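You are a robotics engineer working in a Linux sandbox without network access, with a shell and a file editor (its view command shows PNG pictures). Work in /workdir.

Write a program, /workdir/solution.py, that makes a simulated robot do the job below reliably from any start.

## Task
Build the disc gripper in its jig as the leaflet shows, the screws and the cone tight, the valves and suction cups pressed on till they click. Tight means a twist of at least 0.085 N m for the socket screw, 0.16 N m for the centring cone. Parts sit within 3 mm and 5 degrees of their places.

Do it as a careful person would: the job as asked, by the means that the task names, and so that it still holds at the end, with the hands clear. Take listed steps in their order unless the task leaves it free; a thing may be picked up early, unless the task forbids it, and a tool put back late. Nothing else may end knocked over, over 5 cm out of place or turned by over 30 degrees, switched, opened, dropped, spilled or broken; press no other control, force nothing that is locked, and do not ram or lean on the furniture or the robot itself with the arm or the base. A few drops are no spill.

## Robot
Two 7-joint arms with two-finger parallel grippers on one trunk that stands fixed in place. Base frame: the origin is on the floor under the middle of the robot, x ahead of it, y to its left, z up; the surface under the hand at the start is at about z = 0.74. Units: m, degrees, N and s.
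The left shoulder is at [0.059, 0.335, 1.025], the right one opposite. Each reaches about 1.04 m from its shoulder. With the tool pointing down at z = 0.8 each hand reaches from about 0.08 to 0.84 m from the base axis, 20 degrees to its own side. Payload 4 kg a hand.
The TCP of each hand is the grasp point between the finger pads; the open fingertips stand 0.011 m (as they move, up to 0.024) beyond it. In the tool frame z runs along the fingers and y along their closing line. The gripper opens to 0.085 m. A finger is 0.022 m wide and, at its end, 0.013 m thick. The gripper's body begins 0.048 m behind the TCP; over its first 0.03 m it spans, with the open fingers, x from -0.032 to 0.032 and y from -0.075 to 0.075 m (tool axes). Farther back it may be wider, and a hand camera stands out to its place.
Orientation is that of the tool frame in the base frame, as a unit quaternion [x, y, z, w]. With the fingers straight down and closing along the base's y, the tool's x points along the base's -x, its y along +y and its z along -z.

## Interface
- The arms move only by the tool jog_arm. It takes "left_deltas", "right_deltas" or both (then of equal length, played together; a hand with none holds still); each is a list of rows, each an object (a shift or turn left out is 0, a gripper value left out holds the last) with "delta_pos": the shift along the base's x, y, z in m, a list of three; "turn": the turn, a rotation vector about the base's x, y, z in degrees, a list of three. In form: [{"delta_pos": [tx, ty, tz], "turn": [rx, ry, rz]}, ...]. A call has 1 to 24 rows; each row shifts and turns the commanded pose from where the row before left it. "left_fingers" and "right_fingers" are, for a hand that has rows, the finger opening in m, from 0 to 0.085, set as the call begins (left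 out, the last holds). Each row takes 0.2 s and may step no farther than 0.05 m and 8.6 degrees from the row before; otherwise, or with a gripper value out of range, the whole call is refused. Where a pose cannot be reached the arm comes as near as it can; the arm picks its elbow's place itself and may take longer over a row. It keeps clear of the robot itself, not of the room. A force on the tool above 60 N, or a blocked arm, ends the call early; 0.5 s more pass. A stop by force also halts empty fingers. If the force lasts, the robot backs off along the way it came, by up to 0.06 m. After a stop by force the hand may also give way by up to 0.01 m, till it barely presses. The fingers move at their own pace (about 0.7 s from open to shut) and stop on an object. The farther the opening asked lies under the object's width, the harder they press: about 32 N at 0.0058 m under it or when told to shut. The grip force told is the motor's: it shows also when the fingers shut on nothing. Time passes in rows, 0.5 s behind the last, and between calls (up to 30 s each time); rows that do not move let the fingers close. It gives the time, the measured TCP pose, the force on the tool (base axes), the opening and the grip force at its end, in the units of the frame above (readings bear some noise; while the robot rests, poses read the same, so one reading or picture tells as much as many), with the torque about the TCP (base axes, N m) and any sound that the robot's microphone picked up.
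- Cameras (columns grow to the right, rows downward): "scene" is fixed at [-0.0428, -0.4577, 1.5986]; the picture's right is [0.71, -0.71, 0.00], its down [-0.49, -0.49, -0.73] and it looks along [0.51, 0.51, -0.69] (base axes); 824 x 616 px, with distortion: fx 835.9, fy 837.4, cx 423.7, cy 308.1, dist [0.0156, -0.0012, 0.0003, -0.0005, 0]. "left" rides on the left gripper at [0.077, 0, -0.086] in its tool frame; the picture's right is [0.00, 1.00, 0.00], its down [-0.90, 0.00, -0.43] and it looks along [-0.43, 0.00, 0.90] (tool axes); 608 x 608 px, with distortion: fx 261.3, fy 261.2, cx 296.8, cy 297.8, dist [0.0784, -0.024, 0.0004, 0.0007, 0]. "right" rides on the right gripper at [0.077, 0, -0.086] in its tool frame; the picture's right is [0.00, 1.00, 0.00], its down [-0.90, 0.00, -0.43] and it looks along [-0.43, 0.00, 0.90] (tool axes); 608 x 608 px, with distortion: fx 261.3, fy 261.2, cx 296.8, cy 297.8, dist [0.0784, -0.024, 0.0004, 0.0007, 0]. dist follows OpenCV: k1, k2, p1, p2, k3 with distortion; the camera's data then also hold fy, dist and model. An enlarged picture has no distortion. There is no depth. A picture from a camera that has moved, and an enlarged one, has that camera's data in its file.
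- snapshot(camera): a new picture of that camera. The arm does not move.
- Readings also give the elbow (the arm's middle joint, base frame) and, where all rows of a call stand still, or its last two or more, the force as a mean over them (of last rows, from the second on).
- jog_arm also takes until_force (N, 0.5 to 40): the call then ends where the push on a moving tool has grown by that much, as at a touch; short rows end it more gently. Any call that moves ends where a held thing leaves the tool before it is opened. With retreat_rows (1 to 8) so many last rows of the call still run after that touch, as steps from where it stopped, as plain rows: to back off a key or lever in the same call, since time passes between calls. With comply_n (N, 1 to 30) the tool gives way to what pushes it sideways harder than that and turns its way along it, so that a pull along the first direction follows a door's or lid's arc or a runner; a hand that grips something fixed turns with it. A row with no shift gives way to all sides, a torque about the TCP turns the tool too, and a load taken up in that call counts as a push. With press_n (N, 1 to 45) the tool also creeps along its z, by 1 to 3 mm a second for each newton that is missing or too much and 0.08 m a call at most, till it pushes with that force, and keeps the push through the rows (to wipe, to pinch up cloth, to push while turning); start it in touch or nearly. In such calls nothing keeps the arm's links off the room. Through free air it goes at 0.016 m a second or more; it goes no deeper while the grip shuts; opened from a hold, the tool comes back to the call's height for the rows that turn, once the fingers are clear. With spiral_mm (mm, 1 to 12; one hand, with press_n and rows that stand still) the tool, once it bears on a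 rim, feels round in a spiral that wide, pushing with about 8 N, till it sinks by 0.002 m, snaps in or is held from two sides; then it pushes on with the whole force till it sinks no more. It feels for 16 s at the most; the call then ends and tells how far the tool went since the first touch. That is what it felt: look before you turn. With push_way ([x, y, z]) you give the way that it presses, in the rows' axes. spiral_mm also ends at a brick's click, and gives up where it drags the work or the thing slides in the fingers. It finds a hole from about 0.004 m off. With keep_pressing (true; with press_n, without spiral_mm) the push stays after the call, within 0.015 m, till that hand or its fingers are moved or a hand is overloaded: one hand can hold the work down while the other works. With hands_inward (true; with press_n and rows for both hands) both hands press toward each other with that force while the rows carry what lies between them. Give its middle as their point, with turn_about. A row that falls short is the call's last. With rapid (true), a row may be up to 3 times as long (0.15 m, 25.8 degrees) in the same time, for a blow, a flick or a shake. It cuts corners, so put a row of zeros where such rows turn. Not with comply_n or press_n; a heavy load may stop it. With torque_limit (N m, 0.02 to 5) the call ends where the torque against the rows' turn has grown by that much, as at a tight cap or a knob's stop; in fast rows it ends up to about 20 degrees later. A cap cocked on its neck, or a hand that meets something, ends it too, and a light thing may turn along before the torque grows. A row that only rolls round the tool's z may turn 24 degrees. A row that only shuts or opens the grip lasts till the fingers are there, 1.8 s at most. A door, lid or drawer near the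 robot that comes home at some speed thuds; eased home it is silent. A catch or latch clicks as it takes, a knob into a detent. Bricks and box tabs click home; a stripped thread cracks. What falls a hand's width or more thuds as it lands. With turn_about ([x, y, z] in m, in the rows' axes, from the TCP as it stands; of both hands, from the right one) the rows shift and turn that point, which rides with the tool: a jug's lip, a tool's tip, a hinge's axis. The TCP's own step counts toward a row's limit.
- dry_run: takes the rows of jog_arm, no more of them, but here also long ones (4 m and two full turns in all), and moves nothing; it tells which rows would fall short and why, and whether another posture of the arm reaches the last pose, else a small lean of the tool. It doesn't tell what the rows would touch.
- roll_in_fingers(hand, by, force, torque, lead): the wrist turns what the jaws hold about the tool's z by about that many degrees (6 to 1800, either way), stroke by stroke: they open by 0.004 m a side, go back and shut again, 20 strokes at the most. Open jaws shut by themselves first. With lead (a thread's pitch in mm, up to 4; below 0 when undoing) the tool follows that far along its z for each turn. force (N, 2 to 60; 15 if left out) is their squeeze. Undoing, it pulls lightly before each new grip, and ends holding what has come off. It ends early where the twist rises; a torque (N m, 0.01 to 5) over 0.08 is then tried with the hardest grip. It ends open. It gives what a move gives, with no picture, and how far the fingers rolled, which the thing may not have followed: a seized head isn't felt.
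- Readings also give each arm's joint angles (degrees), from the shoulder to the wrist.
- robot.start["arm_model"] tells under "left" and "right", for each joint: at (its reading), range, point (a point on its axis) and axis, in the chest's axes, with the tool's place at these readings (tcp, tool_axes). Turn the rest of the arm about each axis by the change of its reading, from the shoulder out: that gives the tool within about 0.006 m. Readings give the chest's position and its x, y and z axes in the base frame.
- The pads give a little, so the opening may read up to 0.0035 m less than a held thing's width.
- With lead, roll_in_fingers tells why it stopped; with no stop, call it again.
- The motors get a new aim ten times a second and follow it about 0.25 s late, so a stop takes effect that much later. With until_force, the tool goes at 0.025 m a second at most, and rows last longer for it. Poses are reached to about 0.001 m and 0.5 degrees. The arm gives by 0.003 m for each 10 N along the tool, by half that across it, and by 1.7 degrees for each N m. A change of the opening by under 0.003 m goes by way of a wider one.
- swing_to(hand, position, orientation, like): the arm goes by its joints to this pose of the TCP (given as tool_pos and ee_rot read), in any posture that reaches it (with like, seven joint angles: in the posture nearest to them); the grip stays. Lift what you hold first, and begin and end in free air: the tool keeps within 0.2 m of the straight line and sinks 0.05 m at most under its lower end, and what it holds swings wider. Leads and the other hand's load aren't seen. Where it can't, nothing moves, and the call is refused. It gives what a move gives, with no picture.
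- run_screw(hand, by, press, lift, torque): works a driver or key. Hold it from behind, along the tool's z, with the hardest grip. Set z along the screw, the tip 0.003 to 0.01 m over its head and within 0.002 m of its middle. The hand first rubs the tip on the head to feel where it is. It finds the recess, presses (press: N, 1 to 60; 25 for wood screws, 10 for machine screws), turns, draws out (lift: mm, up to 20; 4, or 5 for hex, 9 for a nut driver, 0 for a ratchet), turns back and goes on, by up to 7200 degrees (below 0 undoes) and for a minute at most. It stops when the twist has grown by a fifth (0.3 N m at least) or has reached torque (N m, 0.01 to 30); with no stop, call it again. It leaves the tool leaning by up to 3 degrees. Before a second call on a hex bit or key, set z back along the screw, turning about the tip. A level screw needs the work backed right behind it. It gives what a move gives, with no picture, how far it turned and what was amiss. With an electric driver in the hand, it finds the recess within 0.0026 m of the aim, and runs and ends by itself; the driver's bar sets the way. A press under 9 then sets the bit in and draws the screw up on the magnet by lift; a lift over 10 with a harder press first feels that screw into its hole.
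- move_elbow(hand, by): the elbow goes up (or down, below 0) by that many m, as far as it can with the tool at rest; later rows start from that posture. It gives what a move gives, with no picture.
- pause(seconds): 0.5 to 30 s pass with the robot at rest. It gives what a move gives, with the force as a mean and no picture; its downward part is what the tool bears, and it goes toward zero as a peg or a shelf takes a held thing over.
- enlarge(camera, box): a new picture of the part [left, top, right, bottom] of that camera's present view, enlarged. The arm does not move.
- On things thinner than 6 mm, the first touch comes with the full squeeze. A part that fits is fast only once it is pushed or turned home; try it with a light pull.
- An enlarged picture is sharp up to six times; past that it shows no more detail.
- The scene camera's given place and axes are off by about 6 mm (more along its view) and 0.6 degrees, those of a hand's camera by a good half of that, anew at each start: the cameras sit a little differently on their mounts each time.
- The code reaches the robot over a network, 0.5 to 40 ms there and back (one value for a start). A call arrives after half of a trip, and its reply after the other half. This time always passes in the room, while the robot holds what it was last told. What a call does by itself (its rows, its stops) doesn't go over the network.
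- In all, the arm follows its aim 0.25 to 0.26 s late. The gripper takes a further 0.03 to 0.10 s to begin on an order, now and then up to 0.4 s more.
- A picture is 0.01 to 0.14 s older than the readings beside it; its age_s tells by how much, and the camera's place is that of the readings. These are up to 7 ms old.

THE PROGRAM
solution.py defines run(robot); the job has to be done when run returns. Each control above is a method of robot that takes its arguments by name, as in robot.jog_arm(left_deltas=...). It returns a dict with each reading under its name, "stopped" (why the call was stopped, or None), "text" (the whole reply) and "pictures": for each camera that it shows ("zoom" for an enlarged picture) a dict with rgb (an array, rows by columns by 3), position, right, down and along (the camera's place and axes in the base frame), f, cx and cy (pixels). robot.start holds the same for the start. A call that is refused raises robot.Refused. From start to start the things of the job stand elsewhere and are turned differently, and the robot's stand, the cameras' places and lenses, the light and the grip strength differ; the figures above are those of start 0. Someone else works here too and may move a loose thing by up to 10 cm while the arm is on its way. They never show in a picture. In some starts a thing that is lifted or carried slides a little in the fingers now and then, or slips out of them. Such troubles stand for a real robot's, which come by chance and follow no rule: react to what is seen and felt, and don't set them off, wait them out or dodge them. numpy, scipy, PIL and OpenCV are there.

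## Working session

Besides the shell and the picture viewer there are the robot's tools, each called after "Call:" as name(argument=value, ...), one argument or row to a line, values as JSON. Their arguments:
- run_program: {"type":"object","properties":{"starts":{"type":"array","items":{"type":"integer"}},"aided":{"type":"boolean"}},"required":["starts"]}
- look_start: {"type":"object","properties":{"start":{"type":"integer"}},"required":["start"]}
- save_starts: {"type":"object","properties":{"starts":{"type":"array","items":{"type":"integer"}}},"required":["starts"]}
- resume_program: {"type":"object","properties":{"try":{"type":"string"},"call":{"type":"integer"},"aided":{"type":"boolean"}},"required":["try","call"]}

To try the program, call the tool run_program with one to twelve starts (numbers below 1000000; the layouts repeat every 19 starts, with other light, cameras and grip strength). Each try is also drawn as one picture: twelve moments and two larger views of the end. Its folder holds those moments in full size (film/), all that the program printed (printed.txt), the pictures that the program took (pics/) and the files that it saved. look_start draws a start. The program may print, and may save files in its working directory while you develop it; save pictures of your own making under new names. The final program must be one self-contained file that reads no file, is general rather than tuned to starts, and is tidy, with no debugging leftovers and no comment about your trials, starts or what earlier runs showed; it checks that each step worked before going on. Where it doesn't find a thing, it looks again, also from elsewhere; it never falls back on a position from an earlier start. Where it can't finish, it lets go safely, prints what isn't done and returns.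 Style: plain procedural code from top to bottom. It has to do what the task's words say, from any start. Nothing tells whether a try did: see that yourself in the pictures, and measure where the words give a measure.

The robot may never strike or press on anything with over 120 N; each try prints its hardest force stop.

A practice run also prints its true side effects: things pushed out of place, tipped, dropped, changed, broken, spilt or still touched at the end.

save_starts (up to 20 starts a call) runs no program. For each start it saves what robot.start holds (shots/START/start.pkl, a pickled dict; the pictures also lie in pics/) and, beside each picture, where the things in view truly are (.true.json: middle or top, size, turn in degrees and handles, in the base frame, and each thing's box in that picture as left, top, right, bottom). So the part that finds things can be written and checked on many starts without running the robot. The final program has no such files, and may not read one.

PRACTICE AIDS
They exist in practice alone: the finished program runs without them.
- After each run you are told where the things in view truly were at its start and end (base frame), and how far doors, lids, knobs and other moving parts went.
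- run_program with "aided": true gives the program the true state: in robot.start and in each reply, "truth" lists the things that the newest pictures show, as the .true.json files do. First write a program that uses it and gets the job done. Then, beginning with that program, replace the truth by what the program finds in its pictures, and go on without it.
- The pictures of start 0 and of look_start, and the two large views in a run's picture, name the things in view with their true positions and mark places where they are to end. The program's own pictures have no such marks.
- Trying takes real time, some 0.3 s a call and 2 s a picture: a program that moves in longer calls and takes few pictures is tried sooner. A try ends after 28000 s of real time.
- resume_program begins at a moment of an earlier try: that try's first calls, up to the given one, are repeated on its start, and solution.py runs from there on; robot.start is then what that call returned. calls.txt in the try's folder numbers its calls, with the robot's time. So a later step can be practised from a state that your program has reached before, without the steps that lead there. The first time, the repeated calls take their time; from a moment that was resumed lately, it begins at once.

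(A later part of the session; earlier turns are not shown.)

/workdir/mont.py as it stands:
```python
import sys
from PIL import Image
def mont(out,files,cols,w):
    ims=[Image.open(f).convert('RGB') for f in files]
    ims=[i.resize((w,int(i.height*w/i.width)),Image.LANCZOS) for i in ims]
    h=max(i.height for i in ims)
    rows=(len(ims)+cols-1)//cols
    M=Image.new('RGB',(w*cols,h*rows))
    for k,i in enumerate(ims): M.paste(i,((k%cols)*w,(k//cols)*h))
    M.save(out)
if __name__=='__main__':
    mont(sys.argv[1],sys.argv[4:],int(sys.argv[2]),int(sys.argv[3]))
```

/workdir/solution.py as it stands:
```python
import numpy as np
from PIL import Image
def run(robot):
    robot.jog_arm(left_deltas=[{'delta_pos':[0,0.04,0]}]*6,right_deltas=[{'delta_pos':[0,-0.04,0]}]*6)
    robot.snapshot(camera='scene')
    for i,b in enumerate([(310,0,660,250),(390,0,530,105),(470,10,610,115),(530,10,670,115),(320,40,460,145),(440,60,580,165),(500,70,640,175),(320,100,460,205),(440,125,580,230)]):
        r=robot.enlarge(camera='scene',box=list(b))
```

View /tmp/a.png

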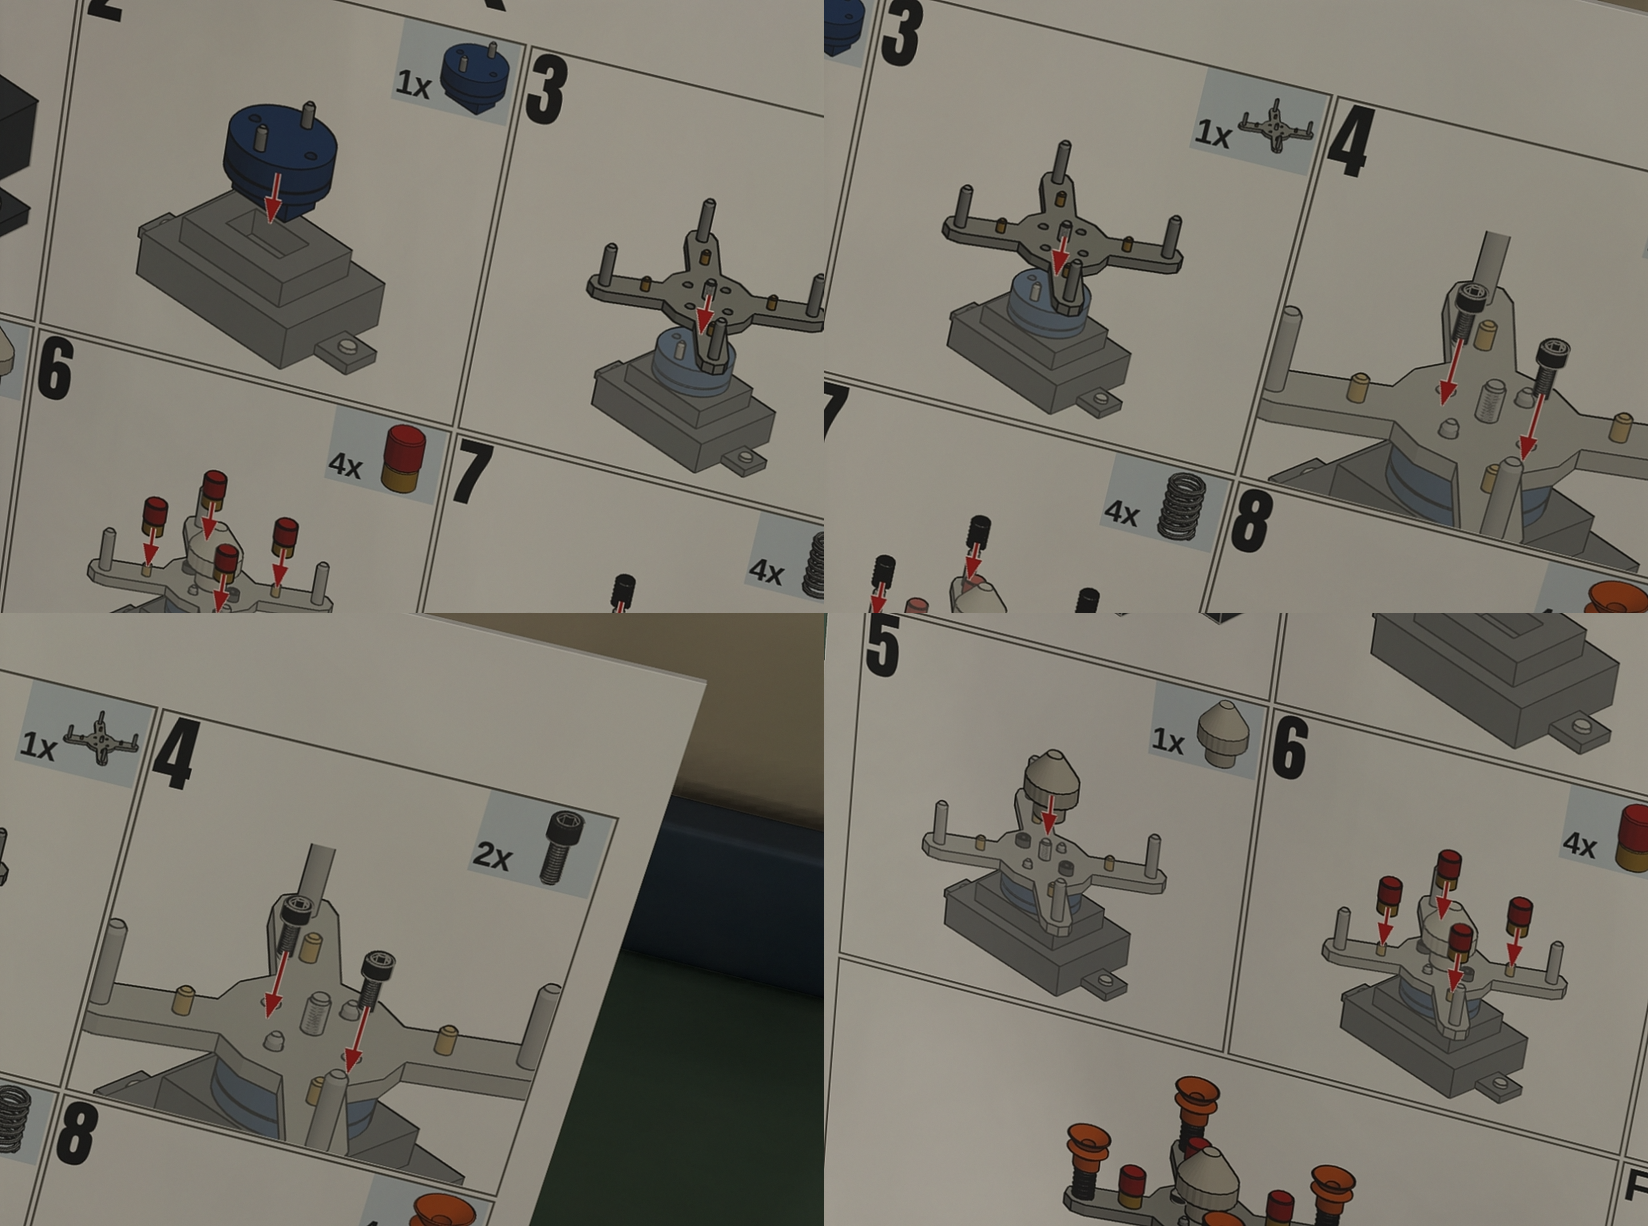

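View /tmp/b.png

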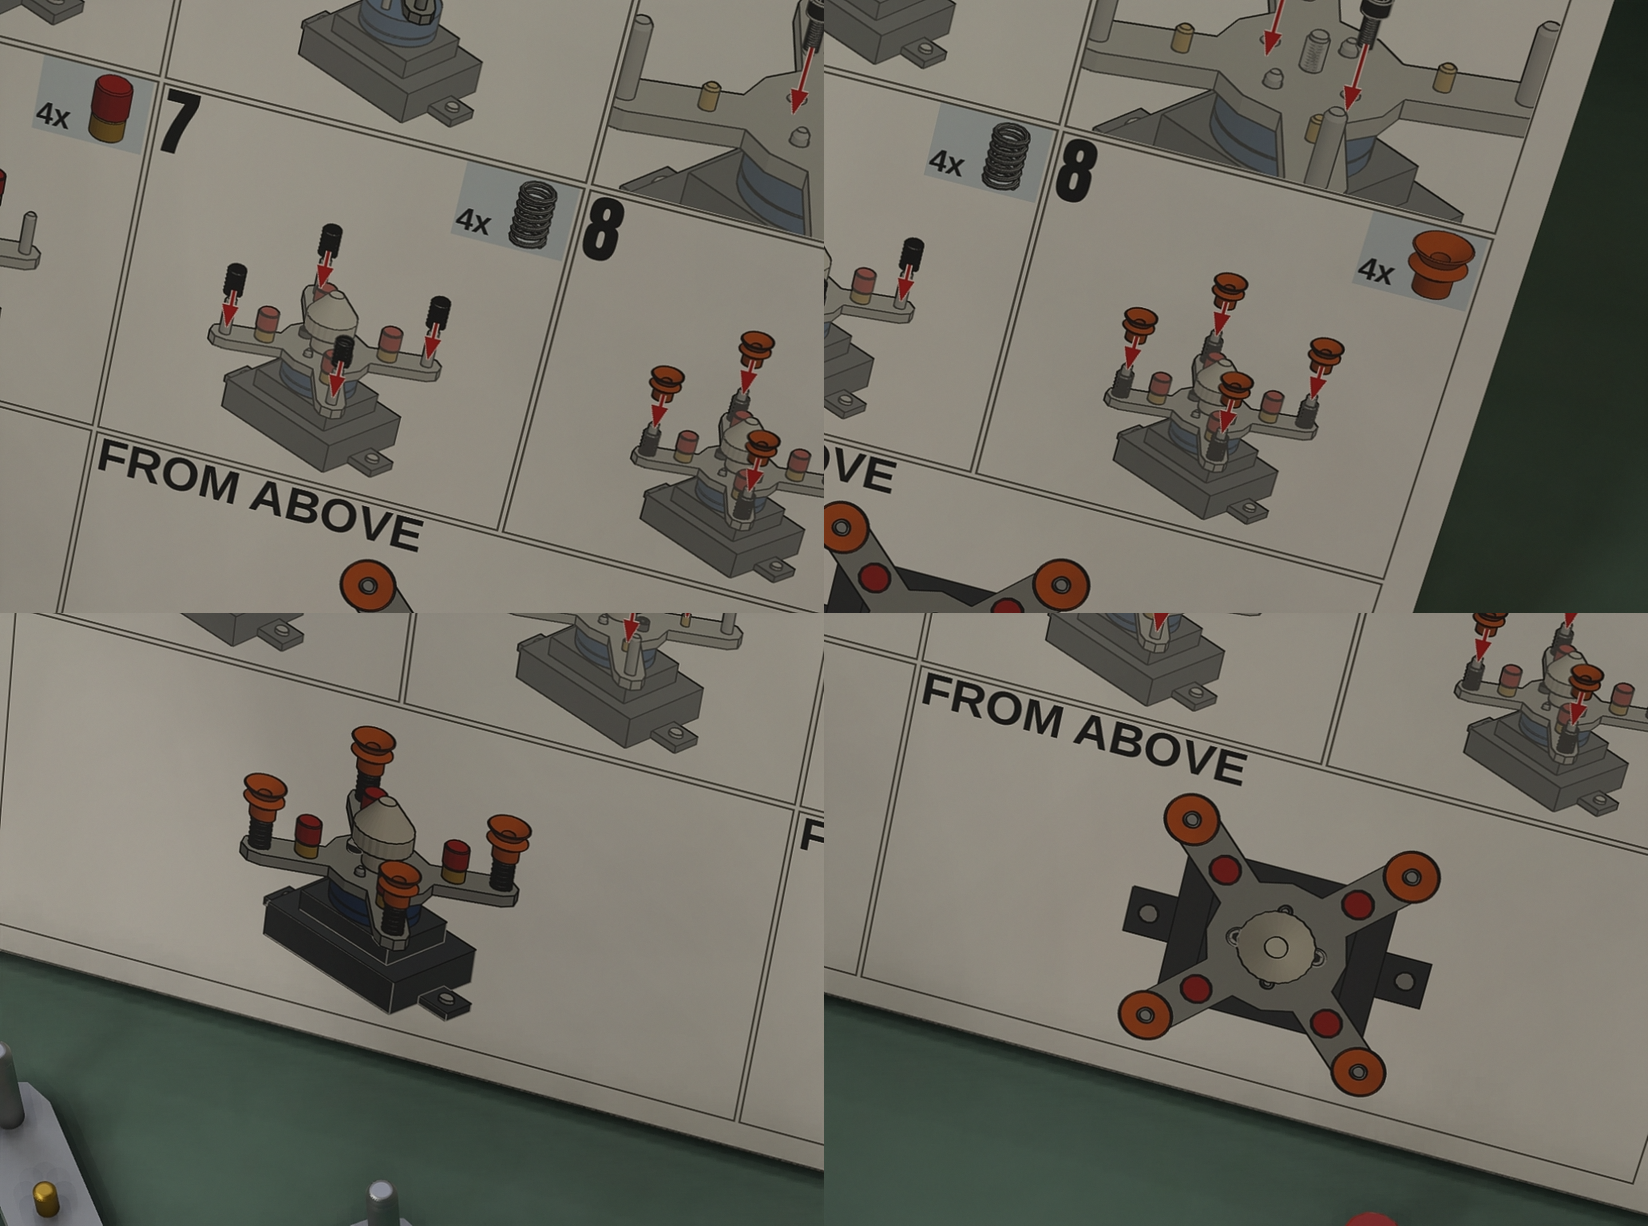

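```bash
cd /workdir
cat > devlib.py <<'E'
import numpy as np, cv2, pickle
from scipy.spatial.transform import Rotation as Rot
DOWN=Rot.from_quat([0,1,0,0])
class S: pass
def init(robot):
    S.robot=robot; S.last=robot.start; S.log=[]
def pose(h):
    return np.array(S.last[h+'_tool_pos']),Rot.from_quat(S.last[h+'_ee_rot'])
def down(yaw,tilt=0):
    return Rot.from_euler('z',yaw,degrees=True)*Rot.from_euler('y',-tilt,degrees=True)*DOWN
def call(name,**k):
    S.last=getattr(S.robot,name)(**k)
    return S.last
def move(h,p,R=None,fingers=None,step=0.04,hold=0,**k):
    p0,R0=pose(h)
    d=np.array(p)-p0
    w=np.zeros(3) if R is None else (R*R0.inv()).as_rotvec(degrees=True)
    n=max(1,int(np.ceil(max(np.linalg.norm(d)/step,np.linalg.norm(w)/8.))))
    rows=[{'delta_pos':(d/n).tolist(),'turn':(w/n).tolist()}]*n+[{}]*hold
    if fingers is not None: k[h+'_fingers']=fingers
    while rows:
        r=call('jog_arm',**{h+'_deltas':rows[:24]},**k); rows=rows[24:]
        if r['stopped']: print('STOP',r['stopped']); break
    return r
def campose(h):
    p,R=pose(h)
    M=R.as_matrix()
    return p+M@[0.077,0,-0.086], M@np.array([[0,1,0],[-.903,0,-.43],[-.43,0,.903]]).T
def zoom(h,P,half=50):
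    c0=S.robot.start['pictures'][h]
    if h=='scene': c,M=c0['position'],np.array([c0['right'],c0['down'],c0['along']]).T
    else: c,M=campose(h)
    q=M.T@(np.array(P)-c)
    uv=cv2.projectPoints(q[None],np.zeros(3),np.zeros(3),np.array([[c0['f'],0,c0['cx']],[0,c0['fy'],c0['cy']],[0,0,1]]),np.array(c0['dist']))[0].ravel()
    H,W=c0['rgb'].shape[:2]
    hv=half*H/W
    u=np.clip(uv[0],half,W-half); v=np.clip(uv[1],hv,H-hv)
    r=S.robot.enlarge(camera=h,box=[int(u-half),int(v-hv),int(u+half),int(v+hv)])
    return r
E
cat > build.py <<'E'
import sys
open('solution.py','w').write(''.join(open(f).read()+'\n' for f in sys.argv[1:]))
E
cat > e1.py <<'E'
def run(robot):
    init(robot)
    T={t['name']:t for t in robot.start['truth']}
    r=move('left',[0.45,0.45,1.0]); print(r['text']); print(r.keys(), r['pictures'].keys())
    r=move('right',[0.45,-0.45,1.0]); print(r['text'])
    for n in ['wrist block','cross plate','centring cone','red air valve','coil spring','suction cup','socket screw']:
        r=zoom('scene',T[n]['centre'],half=90 if n=='cross plate' else 60)
    print(r['text'],r.keys())
    zoom('scene',[0.45,0.05,0.76],80)
    zoom('scene',[0.588,-0.27,0.83],100)
E
python3 build.py devlib.py e1.py
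```

```text
(no output)
```

Call:
run_program(
  starts=[10],
  aided=true,
)

```text
start 10: the program ran to its end; ended at 4 s after 11 calls; force stops 0; side effects: none; picture: runs/004_start10/film.png
truly, at the start (base frame, m): wrist block middle [0.476, 0.162, 0.765], turned -93.0 degrees; cross plate middle [0.592, -0.03, 0.759], turned 10.0 degrees; coil spring middle [0.379, 0.167, 0.751], turned 126.0 degrees; coil spring middle [0.569, 0.106, 0.751], turned 91.0 degrees; coil spring middle [0.45, -0.183, 0.751], turned 14.0 degrees; coil spring middle [0.357, -0.048, 0.751], turned -161.0 degrees; socket screw middle [0.588, -0.17, 0.775], turned -90.0 degrees; socket screw middle [0.588, -0.21, 0.775], turned -90.0 degrees; centring cone middle [0.497, -0.145, 0.764], turned 86.0 degrees; red air valve middle [0.442, 0.311, 0.752], turned -28.0 degrees; red air valve middle [0.398, 0.005, 0.752], turned -98.0 degrees; red air valve middle [0.511, 0.254, 0.752], turned 5.0 degrees; red air valve middle [0.315, 0.116, 0.752], turned 109.0 degrees; suction cup middle [0.341, -0.169, 0.751], turned -125.0 degrees; suction cup middle [0.39, 0.089, 0.751], turned -171.0 degrees; suction cup middle [0.397, -0.174, 0.751], turned -63.0 degrees
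truly, at the end (base frame, m): wrist block middle [0.476, 0.162, 0.765], turned -93.0 degrees; cross plate middle [0.592, -0.03, 0.759], turned 10.0 degrees; coil spring middle [0.379, 0.167, 0.751], turned 126.0 degrees; coil spring middle [0.569, 0.106, 0.751], turned 91.0 degrees; coil spring middle [0.45, -0.183, 0.751], turned 14.0 degrees; coil spring middle [0.357, -0.048, 0.751], turned -161.0 degrees; socket screw middle [0.588, -0.17, 0.775], turned -90.0 degrees; socket screw middle [0.588, -0.21, 0.775], turned -90.0 degrees; centring cone middle [0.497, -0.145, 0.764], turned 86.0 degrees; red air valve middle [0.442, 0.311, 0.752], turned -28.0 degrees; red air valve middle [0.398, 0.005, 0.752], turned -98.0 degrees; red air valve middle [0.511, 0.254, 0.752], turned 5.0 degrees; red air valve middle [0.315, 0.116, 0.752], turned 109.0 degrees; suction cup middle [0.341, -0.169, 0.751], turned -125.0 degrees; suction cup middle [0.39, 0.089, 0.751], turned -171.0 degrees; suction cup middle [0.397, -0.174, 0.751], turned -63.0 degrees
t: 1.8
left_tool_pos: [0.4501, 0.4511, 1.0012]
left_ee_rot: [0.001, 1.0, -0.002, 0.002]
left_force: [-0.4, -0.8, -0.6]
left_wrist_torque: [0.0, 0.01, 0.0]
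left_opening: 0.0852
left_grasp_force: 0.0
left_joint angles: [-56.0, 25.5, -55.7, 94.8, 21.8, 71.4, 175.8]
left_elbow: [0.1517, 0.4809, 1.4075]
right_tool_pos: [0.5082, -0.1926, 1.0499]
right_ee_rot: [0.0, 1.0, 0.0, 0.0]
right_force: [-0.1, -0.1, -0.3]
right_wrist_torque: [0.01, 0.03, 0.0]
right_opening: 0.085
right_grasp_force: 0.1
right_joint angles: [-12.8, 29.9, -50.4, 76.6, 22.7, 83.8, 143.9]
right_elbow: [0.2582, -0.3836, 1.3932]
left joints allow a turn about the tool's z of: [40.0, -360.0]
chest position: [0.001, 0.0004, 1.0248]
chest axes: [[1.0, 0.0001, 0.0], [-0.0001, 1.0, 0.0], [0.0, 0.0, 1.0]]
dict_keys(['stopped', 'text', 't', 'left_tool_pos', 'left_ee_rot', 'left_force', 'left_wrist_torque', 'left_opening', 'left_grasp_force', 'left_joint angles', 'left_elbow', 'right_tool_pos', 'right_ee_rot', 'right_force', 'right_wrist_torque', 'right_opening', 'right_grasp_force', 'right_joint angles', 'right_elbow', "left joints allow a turn about the tool's z of", 'chest position', 'chest axes', 'truth', 'pictures']) dict_keys([])
t: 3.8
left_tool_pos: [0.4502, 0.4511, 1.001]
left_ee_rot: [0.0, 1.0, 0.0, 0.0]
left_force: [-0.3, 0.2, 0.6]
left_wrist_torque: [0.02, -0.02, 0.01]
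left_opening: 0.0852
left_grasp_force: 0.0
left_joint angles: [-55.7, 25.5, -55.5, 94.8, 21.9, 71.4, 175.6]
left_elbow: [0.1526, 0.4801, 1.4069]
right_tool_pos: [0.4491, -0.4517, 1.0003]
right_ee_rot: [-0.001, 1.0, 0.001, 0.001]
right_force: [-0.5, -1.0, -0.3]
right_wrist_torque: [-0.03, -0.01, 0.02]
right_opening: 0.085
right_grasp_force: 0.0
right_joint angles: [-60.9, 29.6, -65.8, 94.9, 27.8, 73.9, 170.0]
right_elbow: [0.1512, -0.5139, 1.3922]
right joints allow a turn about the tool's z of: [360.0, -40.0]
chest position: [0.001, 0.0004, 1.0248]
chest axes: [[1.0, -0.0001, 0.0], [0.0001, 1.0, 0.0], [0.0, 0.0, 1.0]]
6.83 times; it has an f, cx and cy of its own dict_keys(['stopped', 'text', '6.83 times; it has an f, cx and cy of its own', 'truth', 'pictures'])
```

```bash
cd /workdir; P=runs/004_start10/pics; ls $P | head -40; python3 mont.py /tmp/a.png 3 600 $P/*zoom.png
```

```text
000_left.json
000_left.png
000_right.json
000_right.png
000_scene.json
000_scene.png
003_zoom.json
003_zoom.png
004_zoom.json
004_zoom.png
005_zoom.json
005_zoom.png
006_zoom.json
006_zoom.png
007_zoom.json
007_zoom.png
008_zoom.json
008_zoom.png
009_zoom.json
009_zoom.png
010_zoom.json
010_zoom.png
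011_zoom.json
011_zoom.png
```

View /tmp/a.png

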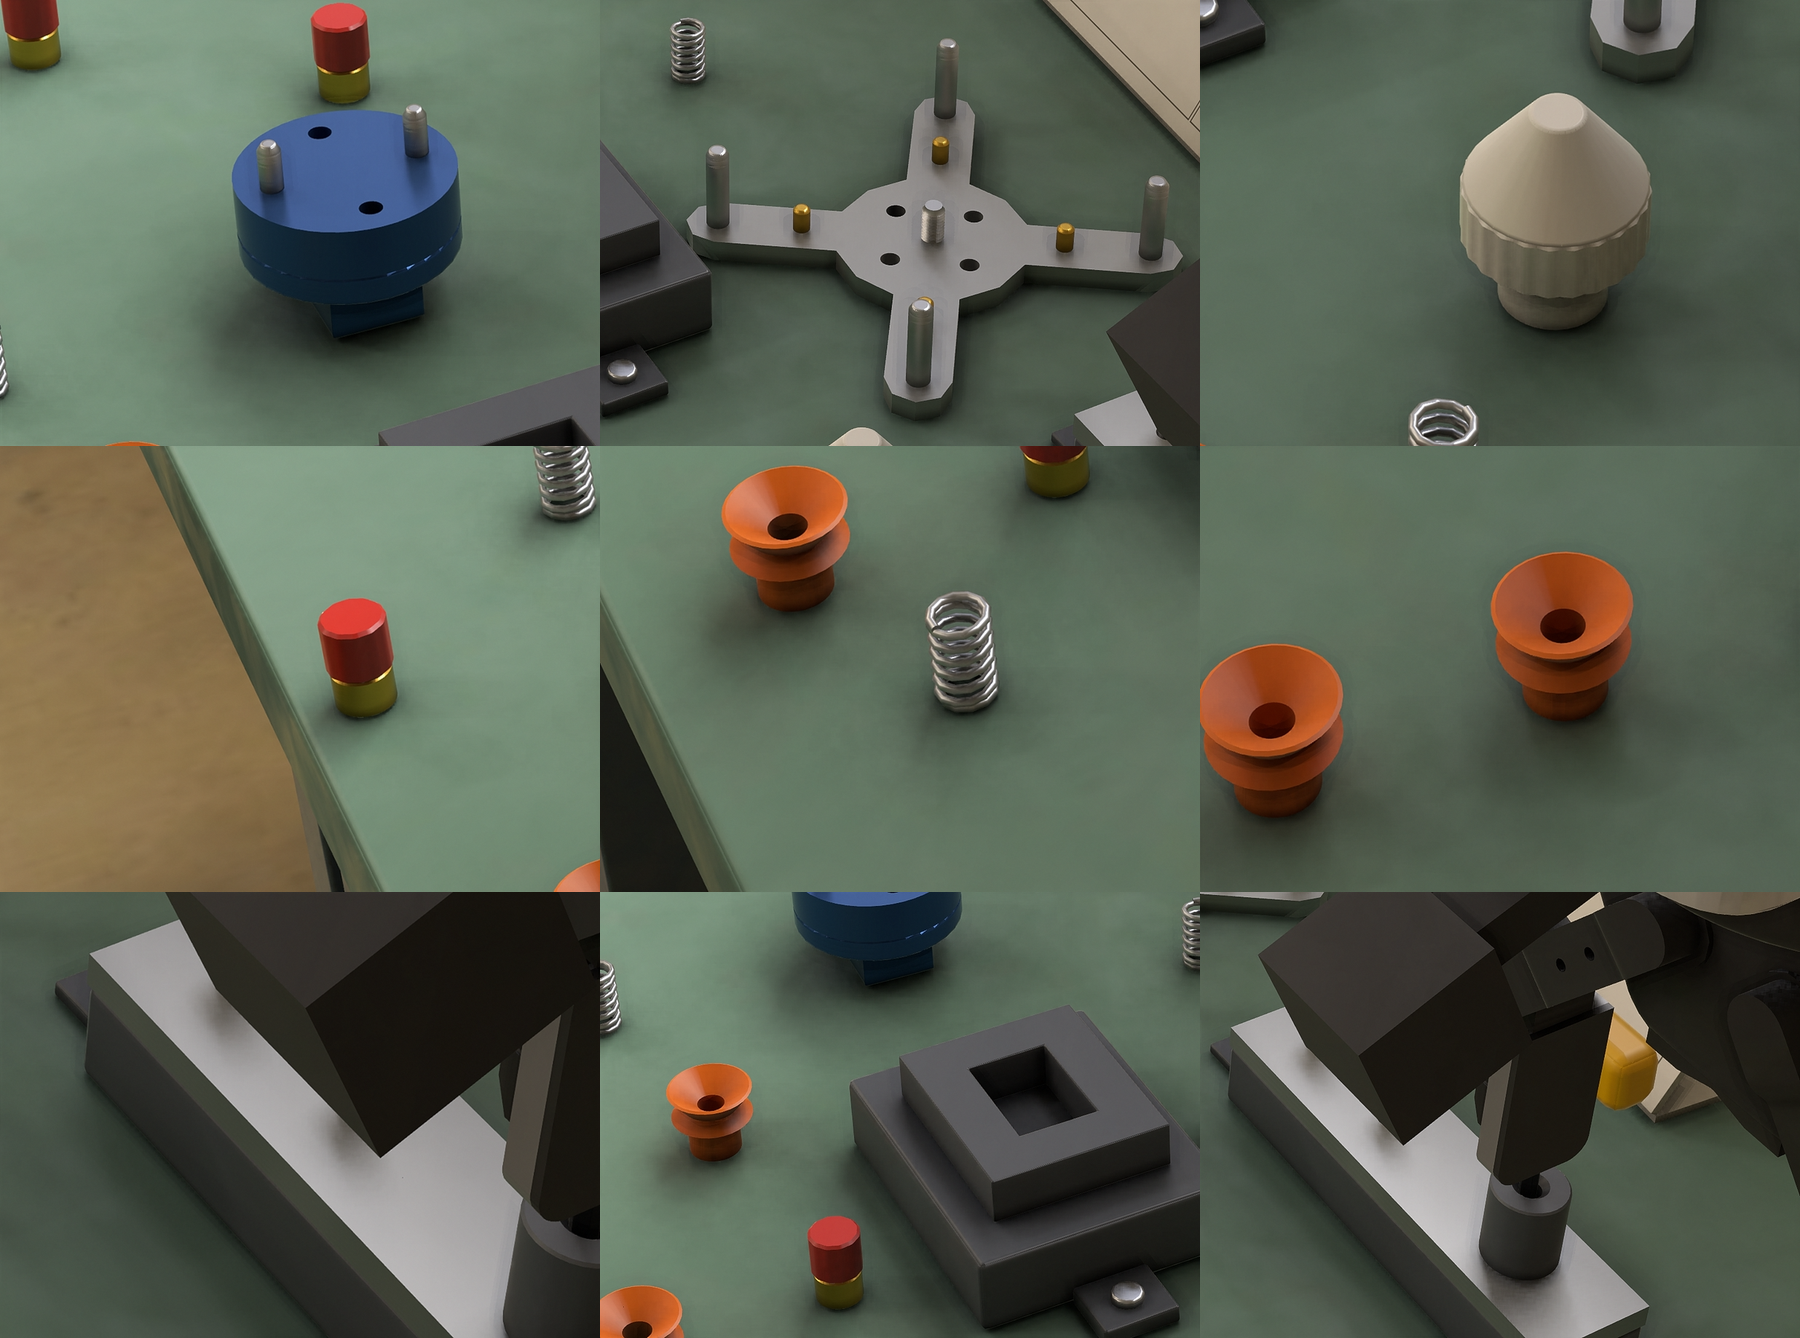

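```bash
cd /workdir; cat > /tmp/t.py <<'E'
import json,pickle,numpy as np
from scipy.spatial.transform import Rotation as Rot
np.set_printoptions(precision=2,suppress=True,linewidth=150)
for i in range(19):
    s=pickle.load(open(f'shots/{i}/start.pkl','rb'))
    o=[]
    for h in ['left','right']:
        R=Rot.from_quat(s[h+'_ee_rot']).as_matrix();p=np.array(s[h+'_tool_pos']);c=s['pictures'][h]
        o+= [R.T@(c['position']-p)*1000, R.T@c['along']*100,c['cx'],c['cy'],c['dist'][0]]
    print(i,*o)
E
python3 /tmp/t.py
cat > e1.py <<'E'
def look(h,P,yaw,dist=0.16,tilt=0,half=55,off=0.0,full=False):
    R=down(yaw,tilt); M=R.as_matrix()
    d=np.array([-.43+off,0,.903]); d/=np.linalg.norm(d)
    p=np.array(P)-M@(np.array([0.077,0,-0.086])+d*dist)
    r=move(h,p,R,hold=2)
    if full: S.robot.snapshot(camera=h)
    z=zoom(h,P,half)
    c=z['pictures']['zoom']
    pp,RR=pose(h)
    print(h,yaw,np.round((pp-p)*1000,1),np.round((RR*R.inv()).as_rotvec(degrees=True),2),np.round(RR.inv().apply(c['position']-pp)*1000,2),S.last[h+'_joint angles'],S.last['t'])
    S.log.append((h,P,{k:v for k,v in S.last.items() if k!='pictures'},c))
def run(robot):
    init(robot)
    T={t['name']:t for t in robot.start['truth']}
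    r=move('right',[0.45,-0.45,1.0])
    for yaw in [0,60,120,180]:
        look('left',[0.476,0.162,0.775],yaw,0.18,full=yaw==0)
    for yaw in [180,120,60,0]:
        look('left',[0.48,0.03,0.775],yaw,0.18,half=100)
    look('left',[0.592,-0.03,0.75],0,0.2,half=130)
    look('left',[0.592,-0.03,0.75],0,0.18,half=55)
    look('left',[0.592,-0.03,0.75],90,0.2,half=130)
    look('left',[0.592,-0.03,0.75],90,0.18,half=55)
    move('left',[0.45,0.3,1.0],down(0))
    move('right',[0.5,-0.25,1.0],down(0))
    look('right',[0.588,-0.27,0.83],0,0.26,half=110,full=True)
    look('right',[0.588,-0.19,0.78],0,0.26,half=55)
    look('right',[0.588,-0.27,0.83],-90,0.26,half=110)
    pickle.dump(S.log,open('log.pkl','wb'))
E
python3 build.py devlib.py e1.py
```

```text
0 [ 77.87   1.   -86.94] [-43.15  -0.02  90.21] 296.8 297.8 0.0784 [ 74.87   0.37 -85.45] [-43.19  -0.27  90.18] 296.8 297.8 0.0784
1 [ 77.    0.7 -85.8] [-42.97   0.02  90.3 ] 296.8 297.8 0.0784 [ 76.56   0.45 -85.21] [-42.81  -0.07  90.38] 296.8 297.8 0.0784
2 [ 75.92  -0.95 -89.35] [-42.86   0.19  90.35] 296.8 297.8 0.0784 [ 75.8  -0.2 -86.6] [-43.03   0.2   90.27] 296.8 297.8 0.0784
3 [ 76.4  -0.4 -86.5] [-43.01   0.2   90.28] 296.8 297.8 0.0784 [ 77.2   0.2 -87. ] [-43.16   0.16  90.2 ] 296.8 297.8 0.0784
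4 [ 77.47   0.67 -86.44] [-43.28  -0.19  90.14] 296.8 297.8 0.0784 [ 78.74   1.11 -83.66] [-43.13  -0.21  90.22] 296.8 297.8 0.0784
5 [ 77.61  -2.19 -85.7 ] [-43.07  -0.05  90.25] 296.8 297.8 0.0784 [ 76.9   0.6 -87.8] [-42.99  -0.11  90.28] 296.8 297.8 0.0784
6 [ 78.5    0.54 -86.  ] [-43.21   0.17  90.18] 296.8 297.8 0.0784 [ 76.57   0.2  -85.75] [-43.27   0.    90.15] 296.8 297.8 0.0784
7 [ 77.5  -1.6 -87.5] [-43.01  -0.17  90.28] 296.8 297.8 0.0784 [ 76.03   0.97 -84.65] [-42.97  -0.1   90.3 ] 296.8 297.8 0.0784
8 [ 78.03  -0.63 -85.66] [-43.08  -0.05  90.25] 296.8 297.8 0.0784 [ 77.3   0.  -85.7] [-42.99  -0.09  90.28] 296.8 297.8 0.0784
9 [ 76.3   0.4 -86.1] [-43.03   0.01  90.27] 296.8 297.8 0.0784 [ 75.5    0.13 -86.4 ] [-42.98   0.18  90.29] 296.8 297.8 0.0784
10 [ 77.23   0.5  -86.45] [-42.9    0.02  90.33] 296.8 297.8 0.0784 [ 75.9  -0.2 -87.5] [-42.99   0.11  90.29] 296.8 297.8 0.0784
11 [ 76.3    0.85 -87.  ] [-43.14  -0.13  90.21] 296.8 297.8 0.0784 [ 76.53  -0.8  -86.45] [-43.08   0.05  90.25] 296.8 297.8 0.0784
12 [ 77.17  -0.75 -85.05] [-43.26  -0.11  90.16] 296.8 297.8 0.0784 [ 78.22   1.33 -87.45] [-42.89  -0.3   90.34] 296.8 297.8 0.0784
13 [ 77.5  -1.  -86.8] [-43.09   0.04  90.24] 296.8 297.8 0.0784 [ 77.1   0.1 -85.9] [-43.1    0.11  90.23] 296.8 297.8 0.0784
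14 [ 75.93   0.07 -86.25] [-42.88  -0.15  90.34] 296.8 297.8 0.0784 [ 76.83  -1.2  -85.55] [-42.94   0.1   90.32] 296.8 297.8 0.0784
15 [ 77.72  -1.5  -88.66] [-42.85   0.    90.36] 296.8 297.8 0.0784 [ 77.53   1.06 -85.56] [-42.95  -0.13  90.31] 296.8 297.8 0.0784
16 [ 76.05  -0.05 -87.4 ] [-42.87  -0.12  90.34] 296.8 297.8 0.0784 [ 75.4    0.34 -85.6 ] [-43.01  -0.24  90.28] 296.8 297.8 0.0784
17 [ 76.2   0.4 -88.6] [-43.11  -0.06  90.23] 296.8 297.8 0.0784 [ 76.4   -0.63 -86.4 ] [-43.17  -0.07  90.2 ] 296.8 297.8 0.0784
18 [ 76.75  -0.45 -86.81] [-42.92  -0.08  90.32] 296.8 297.8 0.0784 [ 75.4  -0.1 -87. ] [-43.04   0.16  90.26] 296.8 297.8 0.0784
```

Call:
run_program(
  starts=[10],
  aided=true,
)

```text
start 10: the program ran to its end; ended at 40 s after 35 calls; force stops 0; side effects: none; picture: runs/005_start10/film.png
truly, at the start (base frame, m): wrist block middle [0.476, 0.162, 0.765], turned -93.0 degrees; cross plate middle [0.592, -0.03, 0.759], turned 10.0 degrees; coil spring middle [0.379, 0.167, 0.751], turned 126.0 degrees; coil spring middle [0.569, 0.106, 0.751], turned 91.0 degrees; coil spring middle [0.45, -0.183, 0.751], turned 14.0 degrees; coil spring middle [0.357, -0.048, 0.751], turned -161.0 degrees; socket screw middle [0.588, -0.17, 0.775], turned -90.0 degrees; socket screw middle [0.588, -0.21, 0.775], turned -90.0 degrees; centring cone middle [0.497, -0.145, 0.764], turned 86.0 degrees; red air valve middle [0.442, 0.311, 0.752], turned -28.0 degrees; red air valve middle [0.398, 0.005, 0.752], turned -98.0 degrees; red air valve middle [0.511, 0.254, 0.752], turned 5.0 degrees; red air valve middle [0.315, 0.116, 0.752], turned 109.0 degrees; suction cup middle [0.341, -0.169, 0.751], turned -125.0 degrees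; suction cup middle [0.39, 0.089, 0.751], turned -171.0 degrees; suction cup middle [0.397, -0.174, 0.751], turned -63.0 degrees
truly, at the end (base frame, m): wrist block middle [0.476, 0.162, 0.765], turned -93.0 degrees; cross plate middle [0.592, -0.03, 0.759], turned 10.0 degrees; coil spring middle [0.379, 0.167, 0.751], turned 126.0 degrees; coil spring middle [0.569, 0.106, 0.751], turned 91.0 degrees; coil spring middle [0.45, -0.183, 0.751], turned 14.0 degrees; coil spring middle [0.357, -0.048, 0.751], turned -161.0 degrees; socket screw middle [0.588, -0.17, 0.775], turned -90.0 degrees; socket screw middle [0.588, -0.21, 0.775], turned -90.0 degrees; centring cone middle [0.497, -0.145, 0.764], turned 86.0 degrees; red air valve middle [0.442, 0.311, 0.752], turned -28.0 degrees; red air valve middle [0.398, 0.005, 0.752], turned -98.0 degrees; red air valve middle [0.511, 0.254, 0.752], turned 5.0 degrees; red air valve middle [0.315, 0.116, 0.752], turned 109.0 degrees; suction cup middle [0.341, -0.169, 0.751], turned -125.0 degrees; suction cup middle [0.39, 0.089, 0.751], turned -171.0 degrees; suction cup middle [0.397, -0.174, 0.751], turned -63.0 degrees
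left 0 [-0.3  0.  -2.4] [ 0.   -0.11  0.  ] [ 75.82   0.4  -87.95] [5.3, 35.1, -24.7, 101.8, 19.1, 47.3, 140.8] 4.0
left 60 [ 0.8 -0.6  1.8] [-0.11  0.2  -0.1 ] [ 75.24   1.24 -87.24] [16.0, 32.6, -8.4, 101.8, 6.0, 46.2, 92.7] 6.5
left 120 [-0.8  1.2 -0.3] [-0.23 -0.4  -0.26] [ 75.73  -2.01 -88.77] [27.6, 31.9, 8.6, 102.9, -6.4, 45.3, 44.4] 9.1
left 180 [-0.4 -0.1 -0.3] [-0.23  0.34  0.23] [ 76.58   0.15 -86.26] [37.8, 33.5, 23.9, 102.6, -17.8, 48.0, -5.6] 11.6
left 180 [ 0.  -0.8  1.4] [0.57 0.23 0.11] [ 76.36  -1.29 -84.5 ] [50.2, 40.8, 24.3, 88.1, -18.7, 55.6, -20.6] 13.4
left 120 [ 1.3  0.6 -2. ] [-0.14  0.21  0.1 ] [ 7.626e+01  8.000e-02 -8.738e+01] [40.2, 39.5, 8.4, 88.0, -6.8, 53.2, 30.3] 15.9
left 60 [0.3 0.9 0.6] [-0.02  0.26  0.  ] [ 76.81   0.8  -87.81] [30.8, 39.5, -7.5, 87.7, 5.7, 53.3, 80.1] 18.5
left 0 [-1.8 -0.8 -0.7] [0.   0.   0.23] [ 75.6  -0.3 -86.9] [21.9, 41.6, -23.1, 87.6, 18.6, 54.5, 129.4] 21.0
left 0 [ 1.3 -0.2  1.1] [-0.11  0.   -0.34] [ 78.32   2.36 -87.21] [25.4, 56.4, -22.4, 56.6, 19.6, 70.2, 135.3] 22.8
left 0 [-2.7  0.1 -0.4] [-0.23 -0.11  0.11] [ 75.32   1.1  -86.76] [25.3, 58.3, -22.0, 56.0, 20.0, 68.6, 135.2] 23.9
left 90 [ 1.2 -0.6  0.1] [-0.08  0.24 -0.08] [ 75.72  -1.54 -87.4 ] [33.5, 56.9, -2.6, 52.0, 2.0, 71.2, 54.5] 27.3
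left 90 [2.4 0.9 0.1] [-0.08  0.24 -0.08] [ 76.62   1.66 -86.29] [32.7, 57.1, -2.7, 55.1, 2.2, 67.9, 55.1] 28.4
right 0 [-0.   0.8  0.1] [0.   0.11 0.  ] [ 75.77  -0.2  -86.55] [-24.0, 40.1, -57.4, 79.8, 33.6, 78.1, 146.1] 34.6
right 0 [ 0.6 -0.2 -1.1] [ 0.11 -0.11 -0.11] [ 75.83  -0.78 -86.75] [-13.3, 44.2, -53.9, 81.8, 36.2, 72.0, 136.1] 36.2
right -90 [-0.1 -0.4  2.7] [ 0.   -0.16  0.16] [ 75.     1.65 -85.5 ] [-7.5, 37.6, -32.9, 71.2, 19.9, 76.6, 65.7] 39.5
```

```bash
cd /workdir; P=runs/005_start10/pics; ls $P/*.png | xargs -n1 basename | tr '\n' ' '; ls runs/005_start10; python3 mont.py /tmp/a.png 4 480 $P/*zoom.png
```

```text
000_left.png 000_right.png 000_scene.png 003_left.png 004_zoom.png 007_zoom.png 009_zoom.png 012_zoom.png 014_zoom.png 016_zoom.png 019_zoom.png 021_zoom.png 023_zoom.png 026_zoom.png 028_zoom.png 030_zoom.png 035_right.png 036_zoom.png 038_zoom.png 041_zoom.png calls.txt
film
film.png
log.pkl
pics
printed.txt
solution.py
```

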